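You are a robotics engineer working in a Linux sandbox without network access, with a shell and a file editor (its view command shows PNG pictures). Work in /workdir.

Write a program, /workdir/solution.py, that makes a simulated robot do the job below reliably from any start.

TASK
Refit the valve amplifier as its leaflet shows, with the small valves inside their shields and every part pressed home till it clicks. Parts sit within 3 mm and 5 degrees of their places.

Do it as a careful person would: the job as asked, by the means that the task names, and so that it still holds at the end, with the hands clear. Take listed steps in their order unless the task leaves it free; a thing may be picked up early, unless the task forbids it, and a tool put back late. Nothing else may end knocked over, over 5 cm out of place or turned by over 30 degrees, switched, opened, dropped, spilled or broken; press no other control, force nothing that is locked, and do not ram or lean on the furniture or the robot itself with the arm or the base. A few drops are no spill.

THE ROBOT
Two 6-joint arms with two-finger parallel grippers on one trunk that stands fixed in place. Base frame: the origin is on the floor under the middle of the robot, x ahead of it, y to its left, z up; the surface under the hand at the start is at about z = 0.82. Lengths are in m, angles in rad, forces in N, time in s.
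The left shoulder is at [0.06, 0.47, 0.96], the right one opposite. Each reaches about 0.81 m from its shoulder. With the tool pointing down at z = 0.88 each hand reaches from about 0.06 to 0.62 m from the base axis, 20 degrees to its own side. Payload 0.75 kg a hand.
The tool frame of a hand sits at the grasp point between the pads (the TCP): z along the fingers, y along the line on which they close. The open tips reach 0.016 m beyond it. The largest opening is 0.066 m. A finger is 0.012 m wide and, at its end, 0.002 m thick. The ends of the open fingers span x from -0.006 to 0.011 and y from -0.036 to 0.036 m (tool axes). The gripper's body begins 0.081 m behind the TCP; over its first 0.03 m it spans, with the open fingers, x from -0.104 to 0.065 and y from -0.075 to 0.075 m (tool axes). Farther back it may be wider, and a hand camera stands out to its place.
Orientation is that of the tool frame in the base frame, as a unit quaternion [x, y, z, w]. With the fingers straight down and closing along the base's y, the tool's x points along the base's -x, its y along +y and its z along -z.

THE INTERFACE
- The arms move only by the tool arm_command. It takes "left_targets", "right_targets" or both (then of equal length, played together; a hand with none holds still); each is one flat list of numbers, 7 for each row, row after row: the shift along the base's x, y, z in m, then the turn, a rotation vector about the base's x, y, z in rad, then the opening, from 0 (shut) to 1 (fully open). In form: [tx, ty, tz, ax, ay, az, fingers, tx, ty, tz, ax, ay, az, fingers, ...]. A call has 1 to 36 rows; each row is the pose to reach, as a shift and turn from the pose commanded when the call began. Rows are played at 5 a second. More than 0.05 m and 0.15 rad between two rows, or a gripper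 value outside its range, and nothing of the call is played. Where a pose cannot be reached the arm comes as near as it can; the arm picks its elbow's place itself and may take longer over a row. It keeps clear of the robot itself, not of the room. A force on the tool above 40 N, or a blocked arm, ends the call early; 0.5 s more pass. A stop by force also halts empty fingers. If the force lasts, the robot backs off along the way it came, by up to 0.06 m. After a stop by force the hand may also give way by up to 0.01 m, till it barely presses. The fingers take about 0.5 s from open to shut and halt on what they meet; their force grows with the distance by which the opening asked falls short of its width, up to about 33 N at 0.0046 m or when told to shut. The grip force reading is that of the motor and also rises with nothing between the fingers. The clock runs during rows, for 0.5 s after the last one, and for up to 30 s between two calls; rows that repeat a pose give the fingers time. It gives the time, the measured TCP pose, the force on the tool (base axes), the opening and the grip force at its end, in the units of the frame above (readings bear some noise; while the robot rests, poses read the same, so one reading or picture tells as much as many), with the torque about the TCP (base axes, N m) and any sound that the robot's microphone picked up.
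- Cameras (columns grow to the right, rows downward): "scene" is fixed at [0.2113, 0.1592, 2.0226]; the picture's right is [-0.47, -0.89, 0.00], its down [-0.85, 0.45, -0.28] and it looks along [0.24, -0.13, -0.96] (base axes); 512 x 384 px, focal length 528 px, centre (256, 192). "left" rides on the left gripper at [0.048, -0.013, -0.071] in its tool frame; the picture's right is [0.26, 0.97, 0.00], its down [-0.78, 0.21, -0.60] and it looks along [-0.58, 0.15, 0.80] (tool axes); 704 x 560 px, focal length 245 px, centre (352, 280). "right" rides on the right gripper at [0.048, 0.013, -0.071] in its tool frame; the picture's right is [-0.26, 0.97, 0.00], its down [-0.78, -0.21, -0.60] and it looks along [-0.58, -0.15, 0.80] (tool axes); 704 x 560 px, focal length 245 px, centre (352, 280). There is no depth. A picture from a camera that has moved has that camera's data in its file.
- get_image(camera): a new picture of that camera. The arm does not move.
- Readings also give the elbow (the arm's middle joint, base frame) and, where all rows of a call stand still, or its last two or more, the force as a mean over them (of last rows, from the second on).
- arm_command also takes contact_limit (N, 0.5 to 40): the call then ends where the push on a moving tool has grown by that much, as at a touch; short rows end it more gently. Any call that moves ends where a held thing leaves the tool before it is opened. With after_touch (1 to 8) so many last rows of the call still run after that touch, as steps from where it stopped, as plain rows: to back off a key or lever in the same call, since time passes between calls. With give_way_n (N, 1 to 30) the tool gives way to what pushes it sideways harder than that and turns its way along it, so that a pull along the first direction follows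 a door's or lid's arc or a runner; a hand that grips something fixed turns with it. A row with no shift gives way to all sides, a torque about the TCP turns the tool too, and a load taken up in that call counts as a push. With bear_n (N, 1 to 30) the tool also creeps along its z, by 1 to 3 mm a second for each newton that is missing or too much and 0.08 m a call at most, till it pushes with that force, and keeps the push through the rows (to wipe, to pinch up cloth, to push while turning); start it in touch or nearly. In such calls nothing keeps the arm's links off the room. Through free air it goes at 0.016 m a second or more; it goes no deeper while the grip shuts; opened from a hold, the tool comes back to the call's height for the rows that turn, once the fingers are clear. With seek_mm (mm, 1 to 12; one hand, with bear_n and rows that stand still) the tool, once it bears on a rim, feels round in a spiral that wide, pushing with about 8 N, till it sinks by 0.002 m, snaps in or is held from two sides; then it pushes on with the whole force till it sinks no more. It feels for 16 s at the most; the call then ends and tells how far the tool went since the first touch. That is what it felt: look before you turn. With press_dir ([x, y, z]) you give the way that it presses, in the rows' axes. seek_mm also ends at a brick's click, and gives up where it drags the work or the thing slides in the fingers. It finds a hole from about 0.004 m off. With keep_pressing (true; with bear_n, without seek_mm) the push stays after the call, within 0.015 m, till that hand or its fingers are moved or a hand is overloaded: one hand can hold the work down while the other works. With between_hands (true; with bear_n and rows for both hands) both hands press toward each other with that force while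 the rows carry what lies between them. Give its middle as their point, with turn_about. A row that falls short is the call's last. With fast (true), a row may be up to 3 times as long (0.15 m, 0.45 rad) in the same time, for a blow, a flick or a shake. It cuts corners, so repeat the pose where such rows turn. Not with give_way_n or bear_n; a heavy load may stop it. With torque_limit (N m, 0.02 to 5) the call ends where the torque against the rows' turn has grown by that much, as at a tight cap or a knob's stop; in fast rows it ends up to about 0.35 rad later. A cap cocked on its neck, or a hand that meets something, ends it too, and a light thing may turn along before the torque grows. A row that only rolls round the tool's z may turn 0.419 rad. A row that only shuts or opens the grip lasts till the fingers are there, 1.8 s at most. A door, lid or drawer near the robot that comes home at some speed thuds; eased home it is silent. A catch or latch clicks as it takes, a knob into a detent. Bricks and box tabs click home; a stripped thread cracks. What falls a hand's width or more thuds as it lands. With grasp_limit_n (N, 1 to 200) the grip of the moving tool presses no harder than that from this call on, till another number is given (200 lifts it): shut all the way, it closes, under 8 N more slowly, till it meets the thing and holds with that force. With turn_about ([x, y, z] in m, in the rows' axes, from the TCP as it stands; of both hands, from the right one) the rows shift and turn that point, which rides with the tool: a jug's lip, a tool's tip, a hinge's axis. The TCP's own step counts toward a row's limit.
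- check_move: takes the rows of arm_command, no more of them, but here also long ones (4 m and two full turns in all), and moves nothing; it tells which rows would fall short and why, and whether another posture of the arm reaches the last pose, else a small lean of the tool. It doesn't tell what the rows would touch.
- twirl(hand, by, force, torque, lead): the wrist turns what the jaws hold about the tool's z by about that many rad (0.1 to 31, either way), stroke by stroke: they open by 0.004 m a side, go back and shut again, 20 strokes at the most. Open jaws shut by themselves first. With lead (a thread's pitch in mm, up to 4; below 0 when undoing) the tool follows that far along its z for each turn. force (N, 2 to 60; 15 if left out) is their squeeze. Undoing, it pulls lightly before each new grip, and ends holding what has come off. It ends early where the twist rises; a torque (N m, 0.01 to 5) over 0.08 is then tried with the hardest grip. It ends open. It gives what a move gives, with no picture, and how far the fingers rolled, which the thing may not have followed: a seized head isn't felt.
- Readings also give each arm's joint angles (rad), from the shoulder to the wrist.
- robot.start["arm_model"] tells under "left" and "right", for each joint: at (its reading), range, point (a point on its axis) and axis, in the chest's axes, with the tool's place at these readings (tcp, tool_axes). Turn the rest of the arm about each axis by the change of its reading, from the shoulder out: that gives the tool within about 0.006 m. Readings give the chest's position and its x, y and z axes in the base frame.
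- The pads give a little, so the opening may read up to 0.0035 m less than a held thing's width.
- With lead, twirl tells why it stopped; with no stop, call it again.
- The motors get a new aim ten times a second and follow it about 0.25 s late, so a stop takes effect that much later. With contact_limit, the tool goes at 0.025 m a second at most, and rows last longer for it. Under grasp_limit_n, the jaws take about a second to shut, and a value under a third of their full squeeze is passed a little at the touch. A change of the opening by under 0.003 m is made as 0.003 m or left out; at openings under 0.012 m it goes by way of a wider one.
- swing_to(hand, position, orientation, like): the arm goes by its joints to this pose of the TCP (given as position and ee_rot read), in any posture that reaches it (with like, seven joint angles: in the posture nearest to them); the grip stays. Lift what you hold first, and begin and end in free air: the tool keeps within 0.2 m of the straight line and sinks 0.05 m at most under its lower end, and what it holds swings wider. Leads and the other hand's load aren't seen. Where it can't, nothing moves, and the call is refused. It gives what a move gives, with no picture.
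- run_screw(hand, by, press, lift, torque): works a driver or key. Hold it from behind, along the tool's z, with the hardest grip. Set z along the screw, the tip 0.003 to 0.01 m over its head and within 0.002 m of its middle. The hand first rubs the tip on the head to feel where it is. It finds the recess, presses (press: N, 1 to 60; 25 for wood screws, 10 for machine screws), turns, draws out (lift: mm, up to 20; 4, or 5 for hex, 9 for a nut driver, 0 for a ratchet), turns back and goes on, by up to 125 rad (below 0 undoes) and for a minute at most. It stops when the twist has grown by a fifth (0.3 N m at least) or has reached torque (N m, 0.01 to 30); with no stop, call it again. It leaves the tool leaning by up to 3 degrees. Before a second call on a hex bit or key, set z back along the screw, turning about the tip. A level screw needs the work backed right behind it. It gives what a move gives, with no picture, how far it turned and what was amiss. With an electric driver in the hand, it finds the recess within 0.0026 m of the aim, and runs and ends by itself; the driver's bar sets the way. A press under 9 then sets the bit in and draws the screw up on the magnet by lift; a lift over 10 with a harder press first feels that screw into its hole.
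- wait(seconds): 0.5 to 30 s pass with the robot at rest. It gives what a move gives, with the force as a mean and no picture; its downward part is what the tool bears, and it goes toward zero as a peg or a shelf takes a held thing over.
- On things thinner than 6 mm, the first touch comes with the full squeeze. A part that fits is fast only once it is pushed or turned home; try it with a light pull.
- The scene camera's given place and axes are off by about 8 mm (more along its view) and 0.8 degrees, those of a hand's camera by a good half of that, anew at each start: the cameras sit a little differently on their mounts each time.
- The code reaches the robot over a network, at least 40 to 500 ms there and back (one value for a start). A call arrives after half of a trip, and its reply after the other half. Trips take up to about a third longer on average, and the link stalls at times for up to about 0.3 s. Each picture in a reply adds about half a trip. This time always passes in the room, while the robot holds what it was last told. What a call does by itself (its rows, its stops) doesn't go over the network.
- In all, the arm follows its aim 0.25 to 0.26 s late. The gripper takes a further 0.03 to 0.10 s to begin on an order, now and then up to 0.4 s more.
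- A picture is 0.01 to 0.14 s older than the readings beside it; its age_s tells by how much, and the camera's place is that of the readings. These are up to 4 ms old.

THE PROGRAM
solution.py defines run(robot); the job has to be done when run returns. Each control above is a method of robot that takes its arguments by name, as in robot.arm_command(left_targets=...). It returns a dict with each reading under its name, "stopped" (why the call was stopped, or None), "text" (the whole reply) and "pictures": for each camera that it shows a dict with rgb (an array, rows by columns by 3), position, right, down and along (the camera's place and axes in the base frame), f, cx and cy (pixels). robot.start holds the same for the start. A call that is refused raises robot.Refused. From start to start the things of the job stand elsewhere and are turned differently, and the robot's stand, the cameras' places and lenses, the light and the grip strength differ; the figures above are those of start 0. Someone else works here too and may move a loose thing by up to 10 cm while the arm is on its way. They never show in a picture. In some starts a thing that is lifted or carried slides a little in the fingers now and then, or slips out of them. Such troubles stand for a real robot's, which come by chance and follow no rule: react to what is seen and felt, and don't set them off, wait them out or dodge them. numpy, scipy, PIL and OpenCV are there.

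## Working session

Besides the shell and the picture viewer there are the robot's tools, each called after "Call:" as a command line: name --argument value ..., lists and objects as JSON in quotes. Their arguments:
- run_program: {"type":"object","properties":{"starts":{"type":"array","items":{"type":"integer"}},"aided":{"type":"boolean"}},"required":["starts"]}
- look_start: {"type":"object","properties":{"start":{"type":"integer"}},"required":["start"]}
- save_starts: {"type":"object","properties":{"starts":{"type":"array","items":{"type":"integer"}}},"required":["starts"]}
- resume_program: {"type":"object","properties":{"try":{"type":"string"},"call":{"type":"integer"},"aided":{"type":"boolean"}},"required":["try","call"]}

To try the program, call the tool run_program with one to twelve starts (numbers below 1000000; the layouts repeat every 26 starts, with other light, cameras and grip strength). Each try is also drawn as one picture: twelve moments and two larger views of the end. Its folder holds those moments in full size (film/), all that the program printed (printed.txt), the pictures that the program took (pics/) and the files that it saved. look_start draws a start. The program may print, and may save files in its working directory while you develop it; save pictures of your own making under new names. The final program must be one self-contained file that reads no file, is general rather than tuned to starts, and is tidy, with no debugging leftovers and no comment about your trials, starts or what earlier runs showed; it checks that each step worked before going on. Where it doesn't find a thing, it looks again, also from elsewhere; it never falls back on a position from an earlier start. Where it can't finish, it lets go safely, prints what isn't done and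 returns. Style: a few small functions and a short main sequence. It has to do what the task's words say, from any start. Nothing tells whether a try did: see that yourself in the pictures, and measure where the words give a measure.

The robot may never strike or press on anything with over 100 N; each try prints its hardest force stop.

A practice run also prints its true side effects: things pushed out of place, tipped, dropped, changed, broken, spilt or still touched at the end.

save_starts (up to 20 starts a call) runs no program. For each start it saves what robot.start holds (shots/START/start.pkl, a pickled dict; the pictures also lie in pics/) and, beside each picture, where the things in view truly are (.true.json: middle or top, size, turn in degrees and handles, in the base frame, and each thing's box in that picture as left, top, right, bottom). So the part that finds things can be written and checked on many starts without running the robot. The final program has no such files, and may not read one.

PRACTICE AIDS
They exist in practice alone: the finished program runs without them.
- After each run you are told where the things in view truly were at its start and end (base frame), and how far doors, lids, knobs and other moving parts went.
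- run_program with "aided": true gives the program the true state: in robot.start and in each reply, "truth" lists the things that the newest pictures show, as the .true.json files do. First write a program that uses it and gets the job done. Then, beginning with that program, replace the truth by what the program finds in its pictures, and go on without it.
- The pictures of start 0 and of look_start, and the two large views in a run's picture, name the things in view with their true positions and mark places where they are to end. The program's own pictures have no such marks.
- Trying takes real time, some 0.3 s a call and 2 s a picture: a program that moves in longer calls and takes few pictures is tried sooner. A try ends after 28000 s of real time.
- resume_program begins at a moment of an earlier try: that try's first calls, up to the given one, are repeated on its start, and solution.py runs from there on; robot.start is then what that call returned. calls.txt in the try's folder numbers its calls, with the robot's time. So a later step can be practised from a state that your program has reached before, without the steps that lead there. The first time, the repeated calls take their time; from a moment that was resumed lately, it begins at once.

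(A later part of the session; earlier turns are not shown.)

Call:
run_program --starts '[126,127,128,129,130,131]'

```text
start 126: the program ran to its end; ended at 1667 s after 630 calls; force stops 0; side effects: none; picture: runs/029_start126/film.png
truly, at the start (base frame, m): red-based valve middle [0.595, 0.267, 0.878], turned -90.0 degrees; blue capacitor middle [0.595, 0.195, 0.861], turned -90.0 degrees; black-based valve middle [0.594, 0.123, 0.872], turned -90.0 degrees; black-based valve middle [0.536, 0.123, 0.872], turned -90.0 degrees; small valve middle [0.537, 0.267, 0.858], turned -90.0 degrees; small valve middle [0.537, 0.195, 0.858], turned -90.0 degrees; valve shield middle [0.585, -0.295, 0.852], turned 177.0 degrees; valve shield middle [0.587, -0.388, 0.87], turned -77.0 degrees; red pilot jewel middle [0.602, -0.459, 0.846], turned -77.0 degrees; cream knob middle [0.504, -0.31, 0.847], turned -24.0 degrees; brown knob middle [0.585, -0.539, 0.829], turned -8.0 degrees; brown knob middle [0.521, -0.451, 0.847], turned 42.0 degrees; postal scale power switch middle [0.525, 0.545, 0.851], turned to -10.0 degrees (shut -10.0, open 10.0); amplifier chassis middle [0.58, -0.105, 0.864], turned -90.0 degrees; postal scale tare button middle [0.525, 0.38, 0.849], slid to -0.0 (shut 0.0, open 0.003); postal scale middle [0.65, 0.46, 0.843], turned -90.0 degrees
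truly, at the end (base frame, m): red-based valve middle [0.627, -0.08, 0.914], turned 38.0 degrees; blue capacitor middle [0.627, -0.147, 0.897], turned -7.0 degrees; black-based valve middle [0.572, -0.196, 0.907], turned 173.0 degrees; black-based valve middle [0.572, -0.127, 0.907], turned -151.0 degrees; valve shield middle [0.572, -0.057, 0.895], turned -164.0 degrees; valve shield middle [0.572, 0.003, 0.895], turned -18.0 degrees; red pilot jewel middle [0.522, 0.003, 0.882], turned -6.0 degrees; cream knob middle [0.523, -0.057, 0.874], turned -23.0 degrees; brown knob middle [0.522, -0.197, 0.874], turned 50.0 degrees; brown knob middle [0.522, -0.127, 0.874], turned 46.0 degrees; postal scale power switch middle [0.525, 0.545, 0.851], turned to -10.0 degrees (shut -10.0, open 10.0); postal scale tare button middle [0.525, 0.38, 0.849], slid to -0.0 (shut 0.0, open 0.003); knob board middle [0.558, -0.395, 0.829], turned -77.0 degrees
truly, parts that move: postal scale power switch turns from -10 (shut) to 10 (open) degrees: -10 at the start, -10 to -10 on the way, -10 at the end; postal scale tare button slides from 0 (shut) to 3 (open) mm: -0 at the start, -0 to -0 on the way, -0 at the end; barcode scanner power switch turns from -10 (shut) to 10 (open) degrees: -10 at the start, -10 to -10 on the way, -10 at the end; impulse sealer timer dial turns from 0 (shut) to 120 (open) degrees: 0 at the start, 0 to 0 on the way, 0 at the end; impulse sealer arm turns from -48 (shut) to 0 (open) degrees: -48 at the start, -48 to -48 on the way, -48 at the end

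start 127: the program ran to its end; ended at 1528 s after 718 calls; force stops 0; side effects: none; picture: runs/029_start127/film.png
truly, at the start (base frame, m): red-based valve middle [0.563, 0.322, 0.878], turned -79.0 degrees; blue capacitor middle [0.577, 0.252, 0.861], turned -79.0 degrees; black-based valve middle [0.591, 0.181, 0.872], turned -79.0 degrees; black-based valve middle [0.535, 0.17, 0.872], turned -79.0 degrees; small valve middle [0.506, 0.311, 0.858], turned -79.0 degrees; small valve middle [0.52, 0.24, 0.858], turned -79.0 degrees; valve shield middle [0.612, -0.34, 0.852], turned 108.0 degrees; valve shield middle [0.44, -0.411, 0.834], turned 173.0 degrees; red pilot jewel middle [0.532, -0.46, 0.829], turned -177.0 degrees; cream knob middle [0.531, -0.262, 0.835], turned 98.0 degrees; brown knob middle [0.484, -0.341, 0.829], turned -14.0 degrees; brown knob middle [0.61, -0.516, 0.829], turned -107.0 degrees; postal scale power switch middle [0.525, 0.595, 0.851], turned to -10.0 degrees (shut -10.0, open 10.0); amplifier chassis middle [0.58, -0.055, 0.864], turned -90.0 degrees; postal scale tare button middle [0.525, 0.43, 0.849], slid to -0.0 (shut 0.0, open 0.003); knob board middle [0.608, -0.36, 0.829], turned -91.0 degrees
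truly, at the end (base frame, m): red-based valve middle [0.627, -0.031, 0.914], turned -128.0 degrees; blue capacitor middle [0.627, -0.097, 0.897], turned 74.0 degrees; black-based valve middle [0.573, -0.147, 0.907], turned 89.0 degrees; black-based valve middle [0.572, -0.077, 0.907], turned -149.0 degrees; valve shield middle [0.572, -0.007, 0.895], turned -158.0 degrees; valve shield middle [0.572, 0.053, 0.895], turned 160.0 degrees; red pilot jewel middle [0.522, 0.053, 0.882], turned -160.0 degrees; cream knob middle [0.523, -0.007, 0.874], turned -91.0 degrees; brown knob middle [0.522, -0.147, 0.874], turned -67.0 degrees; brown knob middle [0.522, -0.077, 0.874], turned 142.0 degrees; postal scale power switch middle [0.525, 0.595, 0.851], turned to -10.0 degrees (shut -10.0, open 10.0); postal scale tare button middle [0.525, 0.43, 0.849], slid to -0.0 (shut 0.0, open 0.003); knob board middle [0.608, -0.36, 0.829], turned -91.0 degrees; padded envelope middle [0.35, -0.86, 0.827], turned -88.0 degrees; postal scale middle [0.65, 0.51, 0.843], turned -90.0 degrees
truly, parts that move: postal scale power switch turns from -10 (shut) to 10 (open) degrees: -10 at the start, -10 to -10 on the way, -10 at the end; postal scale tare button slides from 0 (shut) to 3 (open) mm: -0 at the start, -0 to -0 on the way, -0 at the end; barcode scanner power switch turns from -10 (shut) to 10 (open) degrees: -10 at the start, -10 to -10 on the way, -10 at the end; impulse sealer timer dial turns from 0 (shut) to 120 (open) degrees: 0 at the start, 0 to 0 on the way, 0 at the end; impulse sealer arm turns from -48 (shut) to 0 (open) degrees: -48 at the start, -48 to -48 on the way, -48 at the end

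start 128: the program ran to its end; ended at 1628 s after 687 calls; force stops 0; side effects: none; picture: runs/029_start128/film.png
truly, at the start (base frame, m): red-based valve middle [0.594, 0.342, 0.878], turned -90.0 degrees; blue capacitor middle [0.594, 0.27, 0.861], turned -90.0 degrees; black-based valve middle [0.594, 0.198, 0.872], turned -90.0 degrees; black-based valve middle [0.536, 0.198, 0.872], turned -90.0 degrees; small valve middle [0.536, 0.342, 0.858], turned -90.0 degrees; small valve middle [0.508, 0.387, 0.83], turned 103.0 degrees; valve shield middle [0.679, -0.162, 0.834], turned 87.0 degrees; valve shield middle [0.636, -0.285, 0.87], turned -90.0 degrees; red pilot jewel middle [0.636, -0.357, 0.846], turned -90.0 degrees; cream knob middle [0.578, -0.213, 0.847], turned -90.0 degrees; brown knob middle [0.578, -0.285, 0.847], turned -90.0 degrees; brown knob middle [0.504, -0.376, 0.829], turned -76.0 degrees; padded envelope middle [0.35, -0.81, 0.827], turned -88.0 degrees; thank-you card middle [0.58, -0.71, 0.82], turned -90.0 degrees; postal scale power switch middle [0.525, 0.645, 0.851], turned to -10.0 degrees (shut -10.0, open 10.0); thank-you card middle [0.665, -0.73, 0.82], turned -85.0 degrees
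truly, at the end (base frame, m): red-based valve middle [0.627, 0.019, 0.914], turned -40.0 degrees; blue capacitor middle [0.627, -0.047, 0.897], turned 19.0 degrees; black-based valve middle [0.572, -0.098, 0.907], turned -30.0 degrees; black-based valve middle [0.572, -0.028, 0.907], turned -81.0 degrees; small valve middle [0.572, 0.103, 0.893], turned -130.0 degrees; valve shield middle [0.572, 0.043, 0.895], turned -75.0 degrees; valve shield middle [0.572, 0.103, 0.895], turned -38.0 degrees; red pilot jewel middle [0.522, 0.103, 0.882], turned -24.0 degrees; cream knob middle [0.523, 0.043, 0.874], turned -49.0 degrees; brown knob middle [0.522, -0.027, 0.874], turned -80.0 degrees; brown knob middle [0.522, -0.097, 0.874], turned -19.0 degrees; padded envelope middle [0.35, -0.81, 0.827], turned -88.0 degrees; thank-you card middle [0.58, -0.71, 0.82], turned -90.0 degrees; postal scale middle [0.65, 0.56, 0.843], turned -90.0 degrees
truly, parts that move: postal scale power switch turns from -10 (shut) to 10 (open) degrees: -10 at the start, -10 to -10 on the way, -10 at the end; barcode scanner power switch turns from -10 (shut) to 10 (open) degrees: -10 at the start, -10 to -10 on the way, -10 at the end; impulse sealer arm turns from -48 (shut) to 0 (open) degrees: -48 at the start, -48 to -48 on the way, -48 at the end; postal scale tare button slides from 0 (shut) to 3 (open) mm: -0 at the start, -0 to -0 on the way, -0 at the end; impulse sealer timer dial turns from 0 (shut) to 120 (open) degrees: 0 at the start, 0 to 0 on the way, 0 at the end

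start 129: the program ran to its end; ended at 1351 s after 588 calls; force stops 0; side effects: none; picture: runs/029_start129/film.png
truly, at the start (base frame, m): red-based valve middle [0.566, 0.229, 0.878], turned -90.0 degrees; blue capacitor middle [0.566, 0.157, 0.861], turned -90.0 degrees; black-based valve middle [0.566, 0.085, 0.872], turned -90.0 degrees; black-based valve middle [0.508, 0.085, 0.872], turned -90.0 degrees; small valve middle [0.541, 0.29, 0.83], turned 173.0 degrees; small valve middle [0.508, 0.157, 0.858], turned -90.0 degrees; valve shield middle [0.556, -0.263, 0.834], turned 89.0 degrees; valve shield middle [0.636, -0.385, 0.87], turned -90.0 degrees; red pilot jewel middle [0.636, -0.457, 0.846], turned -90.0 degrees; cream knob middle [0.571, -0.336, 0.847], turned -150.0 degrees; brown knob middle [0.573, -0.395, 0.847], turned 136.0 degrees; brown knob middle [0.577, -0.478, 0.847], turned -5.0 degrees; postal scale power switch middle [0.524, 0.545, 0.851], turned to -10.0 degrees (shut -10.0, open 10.0); amplifier chassis middle [0.58, -0.105, 0.864], turned -90.0 degrees; postal scale tare button middle [0.525, 0.38, 0.849], slid to -0.0 (shut 0.0, open 0.003); postal scale middle [0.65, 0.46, 0.843], turned -90.0 degrees
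truly, at the end (base frame, m): red-based valve middle [0.627, -0.08, 0.914], turned 12.0 degrees; blue capacitor middle [0.627, -0.147, 0.897], turned 10.0 degrees; black-based valve middle [0.572, -0.197, 0.907], turned -31.0 degrees; black-based valve middle [0.572, -0.127, 0.907], turned -91.0 degrees; small valve middle [0.572, 0.003, 0.893], turned -130.0 degrees; valve shield middle [0.572, -0.057, 0.895], turned -114.0 degrees; valve shield middle [0.572, 0.003, 0.895], turned -20.0 degrees; red pilot jewel middle [0.522, 0.003, 0.882], turned -60.0 degrees; cream knob middle [0.523, -0.057, 0.874], turned -150.0 degrees; brown knob middle [0.522, -0.127, 0.874], turned 166.0 degrees; brown knob middle [0.522, -0.197, 0.874], turned 5.0 degrees; postal scale tare button middle [0.525, 0.38, 0.849], slid to -0.0 (shut 0.0, open 0.003); knob board middle [0.607, -0.385, 0.829], turned -90.0 degrees; postal scale middle [0.65, 0.46, 0.843], turned -90.0 degrees
truly, parts that move: postal scale power switch turns from -10 (shut) to 10 (open) degrees: -10 at the start, -10 to -10 on the way, -10 at the end; postal scale tare button slides from 0 (shut) to 3 (open) mm: -0 at the start, -0 to -0 on the way, -0 at the end; barcode scanner power switch turns from -10 (shut) to 10 (open) degrees: -10 at the start, -10 to -10 on the way, -10 at the end; impulse sealer timer dial turns from 0 (shut) to 120 (open) degrees: 0 at the start, 0 to 0 on the way, 0 at the end; impulse sealer arm turns from -48 (shut) to 0 (open) degrees: -48 at the start, -48 to -48 on the way, -48 at the end

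start 130: the program ran to its end; ended at 567 s after 264 calls; force stops 0; side effects: amp output is still touched; picture: runs/029_start130/film.png
truly, at the start (base frame, m): red-based valve middle [0.566, 0.352, 0.878], turned -82.0 degrees; blue capacitor middle [0.576, 0.28, 0.861], turned -82.0 degrees; black-based valve middle [0.586, 0.209, 0.872], turned -82.0 degrees; black-based valve middle [0.529, 0.201, 0.872], turned -82.0 degrees; small valve middle [0.508, 0.344, 0.858], turned -82.0 degrees; small valve middle [0.519, 0.272, 0.858], turned -82.0 degrees; valve shield middle [0.582, -0.323, 0.852], turned 79.0 degrees; valve shield middle [0.528, -0.414, 0.852], turned 26.0 degrees; red pilot jewel middle [0.481, -0.371, 0.829], turned -123.0 degrees; cream knob middle [0.557, -0.252, 0.847], turned -113.0 degrees; brown knob middle [0.684, -0.256, 0.829], turned 67.0 degrees; brown knob middle [0.545, -0.37, 0.847], turned 157.0 degrees; postal scale power switch middle [0.524, 0.645, 0.851], turned to -10.0 degrees (shut -10.0, open 10.0); postal scale tare button middle [0.525, 0.48, 0.849], slid to -0.0 (shut 0.0, open 0.003); knob board middle [0.56, -0.329, 0.829], turned -99.0 degrees; amplifier chassis middle [0.58, -0.005, 0.864], turned -90.0 degrees
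truly, at the end (base frame, m): red-based valve middle [0.628, 0.019, 0.914], turned -28.0 degrees; blue capacitor middle [0.627, -0.047, 0.897], turned 79.0 degrees; black-based valve middle [0.572, -0.028, 0.907], turned -20.0 degrees; black-based valve middle [0.572, -0.095, 0.928], turned -142.0 degrees; small valve middle [0.508, 0.344, 0.858], turned -82.0 degrees; small valve middle [0.518, 0.272, 0.858], turned -82.0 degrees; valve shield middle [0.582, -0.323, 0.852], turned 79.0 degrees; valve shield middle [0.528, -0.414, 0.852], turned 26.0 degrees; red pilot jewel middle [0.481, -0.371, 0.829], turned -123.0 degrees; cream knob middle [0.557, -0.252, 0.847], turned -113.0 degrees; brown knob middle [0.684, -0.256, 0.829], turned 67.0 degrees; brown knob middle [0.545, -0.37, 0.847], turned 157.0 degrees; amplifier chassis middle [0.58, -0.005, 0.864], turned -90.0 degrees; amplifier leaflet middle [0.81, -0.03, 0.953], turned -90.0 degrees; knob board middle [0.56, -0.329, 0.829], turned -99.0 degrees; valve board middle [0.547, 0.276, 0.829], turned -82.0 degrees
truly, parts that move: postal scale power switch turns from -10 (shut) to 10 (open) degrees: -10 at the start, -10 to -10 on the way, -10 at the end; postal scale tare button slides from 0 (shut) to 3 (open) mm: -0 at the start, -0 to -0 on the way, -0 at the end; barcode scanner power switch turns from -10 (shut) to 10 (open) degrees: -10 at the start, -10 to -10 on the way, -10 at the end; impulse sealer timer dial turns from 0 (shut) to 120 (open) degrees: 0 at the start, 0 to 0 on the way, 0 at the end; impulse sealer arm turns from -48 (shut) to 0 (open) degrees: -48 at the start, -48 to -48 on the way, -48 at the end
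Trouble: the left hand cannot reach
Trouble: there is no free way for the left hand
Trouble: there is no free way for the left hand
Trouble: there is no free way for the left hand
Trouble: there is no free way for the left hand
Trouble: there is no free way for the left hand
Trouble: there is no free way for the left hand
Trouble: there is no free way for the left hand
Trouble: there is no free way for the left hand
Trouble: there is no free way for the left hand
Trouble: there is no free way for the left hand
Trouble: there is no free way for the left hand
Trouble: there is no free way for the left hand
Trouble: there is no free way for the left hand
Trouble: there is no free way for the left hand
Not done: the black-based valve is not in its place.
Not done: the small valve is not in its place.
Not done: the small valve is not in its place.
Not done: the valve shield is not in its place.
Not done: the valve shield is not in its place.
Not done: the red pilot jewel is not in its place.
Not done: the cream knob is not in its place.
Not done: the brown knob is not in its place.
Not done: the brown knob is not in its place.

start 131: the program ran to its end; ended at 1680 s after 668 calls; force stops 0; side effects: none; picture: runs/029_start131/film.png
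truly, at the start (base frame, m): red-based valve middle [0.587, 0.336, 0.878], turned -97.0 degrees; blue capacitor middle [0.579, 0.265, 0.861], turned -97.0 degrees; black-based valve middle [0.571, 0.193, 0.872], turned -97.0 degrees; black-based valve middle [0.513, 0.2, 0.872], turned -97.0 degrees; small valve middle [0.53, 0.343, 0.858], turned -97.0 degrees; small valve middle [0.476, 0.276, 0.83], turned -120.0 degrees; valve shield middle [0.707, -0.203, 0.834], turned 180.0 degrees; valve shield middle [0.545, -0.162, 0.834], turned 91.0 degrees; red pilot jewel middle [0.59, -0.358, 0.846], turned -91.0 degrees; cream knob middle [0.51, -0.256, 0.847], turned -27.0 degrees; brown knob middle [0.522, -0.403, 0.832], turned 178.0 degrees; brown knob middle [0.513, -0.326, 0.847], turned -96.0 degrees; valve board middle [0.55, 0.268, 0.829], turned -97.0 degrees; knob board middle [0.562, -0.285, 0.829], turned -91.0 degrees; amplifier chassis middle [0.58, -0.005, 0.864], turned -90.0 degrees; postal scale tare button middle [0.525, 0.48, 0.849], slid to -0.0 (shut 0.0, open 0.003)
truly, at the end (base frame, m): red-based valve middle [0.627, 0.02, 0.914], turned -47.0 degrees; blue capacitor middle [0.627, -0.047, 0.897], turned 5.0 degrees; black-based valve middle [0.572, -0.097, 0.907], turned -23.0 degrees; black-based valve middle [0.572, -0.027, 0.907], turned 160.0 degrees; small valve middle [0.572, 0.103, 0.893], turned -96.0 degrees; valve shield middle [0.572, 0.103, 0.895], turned 165.0 degrees; valve shield middle [0.572, 0.043, 0.895], turned 135.0 degrees; red pilot jewel middle [0.522, 0.103, 0.882], turned 10.0 degrees; cream knob middle [0.523, 0.043, 0.874], turned -127.0 degrees; brown knob middle [0.522, -0.097, 0.874], turned 161.0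 degrees; brown knob middle [0.522, -0.027, 0.874], turned -125.0 degrees; postal scale tare button middle [0.525, 0.48, 0.849], slid to -0.0 (shut 0.0, open 0.003); postal scale power switch middle [0.524, 0.645, 0.851], turned to -10.0 degrees (shut -10.0, open 10.0); padded envelope middle [0.35, -0.81, 0.827], turned -88.0 degrees; knob board middle [0.562, -0.285, 0.829], turned -91.0 degrees; valve board middle [0.55, 0.268, 0.829], turned -97.0 degrees
truly, parts that move: postal scale tare button slides from 0 (shut) to 3 (open) mm: -0 at the start, -0 to -0 on the way, -0 at the end; postal scale power switch turns from -10 (shut) to 10 (open) degrees: -10 at the start, -10 to -10 on the way, -10 at the end; barcode scanner power switch turns from -10 (shut) to 10 (open) degrees: -10 at the start, -10 to -10 on the way, -10 at the end; impulse sealer arm turns from -48 (shut) to 0 (open) degrees: -48 at the start, -48 to -48 on the way, -48 at the end; impulse sealer timer dial turns from 0 (shut) to 120 (open) degrees: 0 at the start, 0 to 0 on the way, 0 at the end
```

View /workdir/runs/029_start130/film.png

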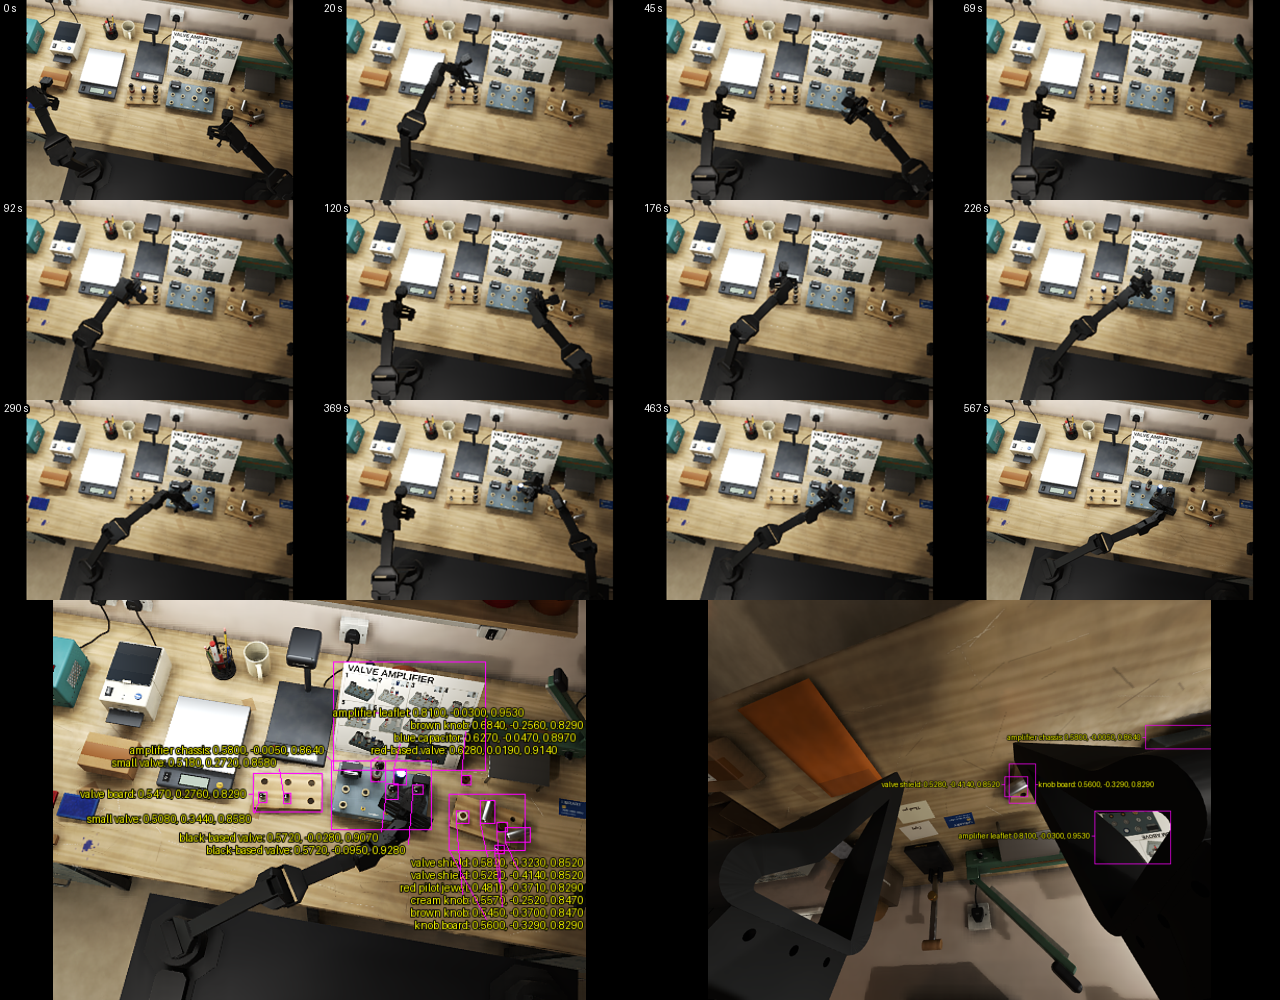

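```bash
cd /workdir && ls runs/029_start130 runs/029_start130/film && ls runs/029_start130/pics | tail -30 && tail -70 runs/029_start130/calls.txt | cut -c1-260; wc -l src/*.py
```

```text
runs/029_start130:
calls.txt
film
film.png
pics
printed.txt
solution.py

runs/029_start130/film:
00_0s.png
01_20s.png
02_45s.png
03_69s.png
04_92s.png
05_120s.png
06_176s.png
07_226s.png
08_290s.png
09_369s.png
10_463s.png
11_567s.png
186_right.json
186_right.png
197_right.json
197_right.png
199_left.json
199_left.png
220_left.json
220_left.png
222_left.json
222_left.png
224_left.json
224_left.png
227_left.json
227_left.png
234_left.json
234_left.png
236_right.json
236_right.png
257_left.json
257_left.png
259_left.json
259_left.png
262_left.json
262_left.png
266_left.json
266_left.png
273_left.json
273_left.png
275_right.json
275_right.png
195 439.7 s arm_command
196 440.8 s arm_command
197 441.0 s get_image
198 445.8 s arm_command
199 446.0 s get_image
200 450.9 s arm_command
201 452.8 s arm_command
202 453.9 s arm_command
203 455.1 s arm_command
204 456.2 s arm_command
205 457.3 s arm_command
206 458.4 s arm_command
207 459.5 s arm_command
208 461.6 s arm_command
209 463.3 s arm_command
210 464.4 s arm_command
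211 465.7 s arm_command
212 467.1 s arm_command
213 468.0 s arm_command
214 469.3 s arm_command
215 471.0 s arm_command
216 472.1 s arm_command
217 478.9 s arm_command
218 482.9 s arm_command
219 483.1 s get_image
220 484.6 s arm_command
221 484.8 s get_image
222 489.5 s arm_command
223 489.7 s get_image
224 495.4 s arm_command
225 504.0 s arm_command
226 505.3 s arm_command
227 505.5 s get_image
228 507.9 s arm_command
229 509.2 s arm_command
230 511.1 s arm_command
231 517.5 s arm_command
232 518.7 s arm_command
233 518.9 s get_image
234 523.5 s arm_command
235 523.7 s get_image
236 528.3 s arm_command
237 529.5 s swing_to
238 530.9 s arm_command
239 532.6 s swing_to
240 533.7 s arm_command
241 535.4 s swing_to
242 536.5 s arm_command
243 538.2 s swing_to
244 539.3 s arm_command
245 541.0 s swing_to
246 542.1 s arm_command
247 543.7 s swing_to
248 544.8 s arm_command
249 546.4 s swing_to
250 547.5 s arm_command
251 549.2 s swing_to
252 550.3 s arm_command
253 551.9 s swing_to
254 553.0 s arm_command
255 554.7 s swing_to
256 555.8 s arm_command
257 557.4 s swing_to
258 558.5 s arm_command
259 560.1 s swing_to
260 561.2 s arm_command
261 562.8 s swing_to
262 563.9 s arm_command
263 565.5 s swing_to
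264 566.6 s arm_command
   124 src/a_geom.py
   190 src/b_arm.py
   204 src/c_calib.py
   318 src/d_world.py
    65 src/e_view.py
   181 src/f_sight.py
   303 src/g_find.py
   174 src/h_plan.py
   479 src/i_act.py
  2038 total
```

```bash
cd /workdir && cat src/a_geom.py src/b_arm.py
```

```text
"""Refits the valve amplifier.

The arms are calibrated on the chassis's empty sockets, and the loose parts are found by fitting their outlines to the
hands' pictures. In the leaflet's order each part is then gripped, sighted over its place by both hands' cameras and
pressed in till it clicks. After any mishap the hands are emptied, and the chassis and the bench are looked over anew.
The main sequence is at the end of the file.
"""

import copy
import functools
import itertools

import cv2
import numpy as np
from scipy.ndimage import map_coordinates, maximum_filter, minimum_filter
from scipy.optimize import least_squares
from scipy.spatial.transform import Rotation

MM = 1e-3
UP = np.array([0.0, 0.0, 1.0])
TABLE, BOARD, DECK, RING_TOP = 0.82, 0.838, 0.86, 0.8715
CHANCE = np.random.default_rng(0)  # varies views and grips, so that a second attempt differs from the first


class Trouble(Exception):
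    """A step did not go as planned."""


# ---------------------------------------------------------------- geometry

def rot(vector):
    return Rotation.from_rotvec(vector).as_matrix()


def rotvec(matrix):
    return Rotation.from_matrix(matrix).as_rotvec()


def plane_turn(angle, i, j):
    m = np.zeros(np.shape(angle) + (3, 3))
    m[..., i, i] = m[..., j, j] = np.cos(angle)
    m[..., j, i], m[..., i, j], m[..., 3 - i - j, 3 - i - j] = np.sin(angle), -np.sin(angle), 1
    return m


def rot_y(angle):
    return plane_turn(angle, 2, 0)


def rot_z(angle):
    return plane_turn(angle, 0, 1)


def norm(v):
    return np.linalg.norm(v, axis=-1)


def dot(a, b):
    return np.einsum("...i,...i", a, b)


def unit(v):
    return v / np.maximum(norm(v), 1e-12)[..., None]


def heading(v):
    return np.arctan2(v[..., 1], v[..., 0])


def level(head):
    return rot_z(head)[..., 0]


def frame_along(axis):
    """Axes with z along this one and y level."""
    return rot_z(heading(axis)) @ rot_y(np.arccos(np.clip(axis[..., 2], -1, 1)))


def combinations(*values):
    """Every combination of the values, as one flat array for each."""
    return [v.ravel() for v in np.meshgrid(*values, indexing="ij")]


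def tool_axes(head, lean):
    """The tool with its jaws level, leaning from straight down toward a heading."""
    return rot_z(head) @ rot_y(np.pi - lean)


class Camera:
    """A pinhole camera with its picture."""

    def __init__(self, place, axes, focal, rgb):
        self.place, self.axes, self.focal, self.rgb = np.asarray(place, float), axes, focal, rgb
        self.middle = (np.array(rgb.shape[1::-1]) - 1) / 2

    @classmethod
    def of(cls, picture):
        axes = np.array([picture["right"], picture["down"], picture["along"]]).T
        return cls(picture["position"], rot(rotvec(axes)), picture["f"], picture["rgb"])

    def pixel(self, points):
        v = (points - self.place) @ self.axes
        return v[..., :2] / np.maximum(v[..., 2:], 1e-3) * self.focal + self.middle

    def ray(self, pixels):
        v = (np.asarray(pixels, float) - self.middle) / self.focal
        return np.concatenate([v, np.ones(v.shape[:-1] + (1,))], -1) @ self.axes.T

    def on_plane(self, pixels, z):
        d = self.ray(pixels)
        return self.place + d * ((z - self.place[2]) / d[..., 2:])

    def moved(self, turn, shift):
        return Camera(self.place + shift, rot(turn) @ self.axes, self.focal, self.rgb)

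    def sample(self, image, points):
        """The image's values where a two-dimensional array of points is seen."""
        uv = self.pixel(points).astype(np.float32)
        return cv2.remap(image, uv[..., 0], uv[..., 1], cv2.INTER_LINEAR)


def level_grid(corner, shape, z, step=MM):
    i, j = np.indices(shape)
    return np.stack([corner[0] + i * step, corner[1] + j * step, np.full(shape, z)], -1)


# ---------------------------------------------------------------- the arms

JOINT_RANGE = np.array([[-3.0, 3.0], [-1.0, 1.2], [0.45, 2.5], [-2.9, 2.9], [0.2, 2.1], [-2.95, 2.95]])
LINKS = np.array([[0, 0, 0], [0.0595, 0, 0.3], [0, 0, 0.2], [0, 0, 0.1], [0, 0, 0.105], [0, 0, 0.095]])
LINK_MASS = np.array([0, 0.8, 0.32, 0.4, 0.25, 0.75])
FRICTION = np.array([0.004, 0.003, 0.0065, 0.0015, 0.001, 0.004])  # rad by which a joint trails its motor
LOAD_FRICTION = np.array([0, 0.42, 0, 0, 0, 0])  # and more of it, as a share of the joint's sag
SAG = np.array([0, 0.0026, 0.002, 0.015, 0.006, 0])  # rad for each N m of the arm's weight
SOFTNESS = np.array([0.005, 0.0047, 0.0033, 0.015, 0.01, 0.02])  # rad for each N m of a push
MAX_OPENING = 0.066


class Arm:
    """One arm. Joint angles are true ones: the readings plus the calibrated offsets."""

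    def __init__(self, robot, name):
        self.robot, self.name, self.reply = robot, name, robot.start
        self.side = 1 if name == "right" else -1
        self.shoulder = np.array([0.06, -0.47 * self.side, 0.96])
        self.offsets, self.mount = np.zeros(6), np.zeros(6)
        self.opening, self.held, self.heard, self.partner = MAX_OPENING, None, "", None
        self.slack, self.stop, self.popped = np.zeros(6), None, False
        self.aim = self.joints + self.sag(self.joints)
        self.rest = self.inverse(self.shoulder + [0.24, -0.04 * self.side, 0.14], tool_axes(0, 0.1))

    def chain(self, q):
        """The tool's place and axes, and a point on and the direction of each joint's axis."""
        zero = np.zeros(q.shape[:-1])
        place, axes, points, directions = self.shoulder + zero[..., None], rot_z(zero), [], []
        for i in range(6):
            pitch = i in (1, 2, 4)
            points.append(place)
            directions.append(axes[..., 1] if pitch else axes[..., 2] * self.side)
            axes = axes @ (rot_y(q[..., i]) if pitch else rot_z(q[..., i] * self.side))
            place = place + axes @ LINKS[i]
        return place, axes, np.stack(points, -2), np.stack(directions, -2)

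    def forward(self, q):
        return self.chain(q)[:2]

    def inverse(self, place, axes):
        """The joint angles of tool poses, with the elbow up and the wrist bent; NaN where out of reach."""
        wrist = place - 0.2 * axes[..., 2] - self.shoulder
        upper, crank = np.hypot(0.0595, 0.3), np.arctan2(0.0595, 0.3)
        bend = np.arccos(np.clip((dot(wrist, wrist) - upper ** 2 - 0.09) / (0.6 * upper), -1, 1))
        raised = (np.arctan2(norm(wrist[..., :2]), wrist[..., 2])
                  - np.arctan2(0.3 * np.sin(bend), upper + 0.3 * np.cos(bend)))
        m = rot_y(-raised - bend) @ rot_z(-heading(wrist)) @ axes
        q = np.stack([heading(wrist) * self.side, raised - crank, bend + crank, heading(m[..., 2]) * self.side,
                      np.arccos(np.clip(m[..., 2, 2], -1, 1)),
                      np.arctan2(m[..., 2, 1], -m[..., 2, 0]) * self.side], -1)
        free = np.all((q > JOINT_RANGE[:, 0]) & (q < JOINT_RANGE[:, 1]), -1)
        free &= (q[..., 4] < 1.85 + 0.25 * np.cos(q[..., 5])) & (place[..., 0] > 0.22) & (wrist[..., 0] > 0.08)
        return np.where(free[..., None], q, np.nan)

    def sag(self, q):
        """How far the motors have to aim beyond q to carry the arm's weight."""
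        _, _, points, directions = self.chain(q)
        middles = (points + points[..., [1, 2, 3, 4, 5, 5], :]) / 2
        levers = np.stack([LINK_MASS[j:] @ (middles[..., j:, :] - points[..., j:j + 1, :]) for j in range(6)], -2)
        return SAG * dot(np.cross(levers, 9.81 * UP), directions)

    def friction(self, q):
        return FRICTION + LOAD_FRICTION * abs(self.sag(q))

    def strain(self, q, point, force):
        """How far the motors have to aim beyond q to push with a force at a point, without tilting the tool."""
        _, _, points, directions = self.chain(q)
        return SOFTNESS * (np.cross(directions, point - points) @ force)

    @property
    def joints(self):
        return np.delete(self.reply[self.name + "_joint angles"], 2) + self.offsets

    @property
    def width(self):
        return self.reply[self.name + "_grip_width"]

    @property
    def pose(self):
        q = self.joints
        place, axes = self.forward(q)
        return place + self.reply[self.name + "_position"] - self.forward(q - self.offsets)[0], axes

    def true_camera(self, camera, readings, offsets, mount):
        """Where a camera truly is, given where the motors' readings put it."""
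        (read_place, place), (read_axes, axes) = self.forward(np.array([readings, readings + offsets]))
        local = read_axes.T @ (camera.place - read_place) + mount[3:]
        return Camera(place + axes @ local, axes @ rot(mount[:3]) @ read_axes.T @ camera.axes,
                      camera.focal, camera.rgb)

    @property
    def eye(self):
        """The hand's camera in the tool's frame."""
        start = self.robot.start
        camera = Camera.of(start["pictures"][self.name])
        axes = Rotation.from_quat(start[self.name + "_ee_rot"]).as_matrix()
        return Camera(axes.T @ (camera.place - start[self.name + "_position"]) + self.mount[3:],
                      rot(self.mount[:3]) @ axes.T @ camera.axes, camera.focal, camera.rgb)

    def play(self, aims, **options):
        """Sends the motors through these aims, a row each. Tells whether all were played."""
        for first in range(0, len(aims), 36):
            part, before, last_aim = np.array(aims[first:first + 36]), self.joints, self.aim
            place0, axes0 = self.forward(self.aim - self.offsets)
            places, axes = self.forward(part - self.offsets)
            rows = np.c_[places - place0, rotvec(axes @ axes0.T), np.full(len(part), self.opening / MAX_OPENING)]
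            self.reply = self.robot.arm_command(**{self.name + "_targets": rows.ravel().tolist()}, **options)
            heard = "".join(line for line in self.reply["text"].splitlines() if line.startswith("heard"))
            self.heard, self.popped = self.heard + heard, self.popped or "pop" in heard
            self.aim, moved = part[-1], self.joints - before
            self.slack = np.where(abs(moved) > 0.0025, np.sign(moved),
                                  np.clip(self.slack + (self.aim - last_aim) / self.friction(before), -1, 1))
            astray = "out of reach" in self.reply["text"] or abs(self.aim - self.joints).max() > 0.3
            if self.reply["stopped"] or astray:
                self.stop, self.partner.reply = self.reply["stopped"] or "short of its aim", self.reply
                self.sync()
                self.partner.sync()
                return False
        return True

    def lengths(self, way):
        """The length of each piece of a way, by whichever is most: shift, turn or the joints' change."""
        places, axes = self.forward(way)
        turns = norm(rotvec(axes[1:] @ axes[:-1].transpose(0, 2, 1)))
        return np.max([norm(np.diff(places, axis=0)), turns / 3, abs(np.diff(way, axis=0)).max(1) / 4], 0) + 1e-9

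    def between(self, start, end):
        """Close steps along the joints' straight way."""
        return np.linspace(start, end, int(self.lengths(np.linspace(start, end, 6)).sum() / 0.008) + 2)

    def paced(self, aims, step):
        """Rows along a way, each about a step long."""
        clock = np.r_[0, np.cumsum(self.lengths(aims) / step)]
        times = np.linspace(0, clock[-1], int(clock[-1]) + 2)[1:]
        return [np.array([np.interp(t, clock, angles) for angles in aims.T]) for t in times]

    def move(self, way, step=0.035):
        """Goes along a way of joint angles, making up for sag and friction."""
        way, slack = np.vstack([self.joints, way]), [self.slack]
        for change in np.diff(way, axis=0):
            slack.append(np.clip(slack[-1] + change / 0.0015, -1, 1))
        aims = np.vstack([self.aim, (way + self.sag(way) + self.friction(way) * slack)[1:]])
        rows = self.paced(aims, np.minimum(step, 0.04))
        if not self.play(rows + rows[-1:]):
            raise Trouble("the " + self.name + " arm was " + self.stop)
        self.slack = slack[-1]

    def settle(self, q, tolerance, point=np.zeros(3), weights=np.ones(3)):
        """Nudges the joints till a point of the tool is where it would be at q. The big joints have much
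        friction, so they are spared where the wrist can do it."""
        place, axes = self.forward(q)
        for _ in range(6):
            (now_place, now_axes), joints = self.pose, self.joints
            _, _, points, directions = self.chain(joints)
            now, lag = now_place + now_axes @ point, self.aim - joints - self.sag(joints)
            miss = np.r_[weights * (place + axes @ point - now), 0.035 * rotvec(axes @ now_axes.T)]
            if norm(miss) < tolerance:
                break
            effects, options = np.c_[weights * np.cross(directions, now - points), 0.035 * directions], []
            for used in itertools.product(*[(0, 1)] * 3, *[(1,)] * 3):
                change = used * np.linalg.lstsq(effects.T * used, miss, rcond=0.01)[0]
                take_up = np.sign(change) * np.maximum(0.9 * self.friction(joints) - np.sign(change) * lag, 0)
                cost = norm(miss - change @ effects) + 0.025 * abs(take_up[:3]).sum() + 0.1 * MM * sum(used)
                options.append((cost, 0.85 * change.clip(-0.03, 0.03) + take_up))
            self.play([self.aim + min(options, key=lambda option: option[0])[1]] * 2)

    def sync(self):
        """Tells the motors their aim outright, as it is unknown at first and after a stop."""
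        q = self.joints + self.sag(self.joints) - self.offsets
        place, axes = self.forward(q)
        try:
            self.reply = self.robot.swing_to(hand=self.name, position=place.tolist(), like=np.insert(q, 2, 0).tolist(),
                                             orientation=Rotation.from_matrix(axes).as_quat().tolist())
            self.aim = q + self.offsets
        except self.robot.Refused:
            self.aim = self.joints
        self.slack = np.zeros(6)

    def grip(self, opening, **options):
        self.opening = float(np.clip(opening, 0, MAX_OPENING))
        self.play([self.aim] * 2, **options)

    def picture(self):
        return Camera.of(self.robot.get_image(camera=self.name)["pictures"][self.name])

    def look(self):
        return self.true_camera(self.picture(), self.joints - self.offsets, self.offsets, self.mount)
```

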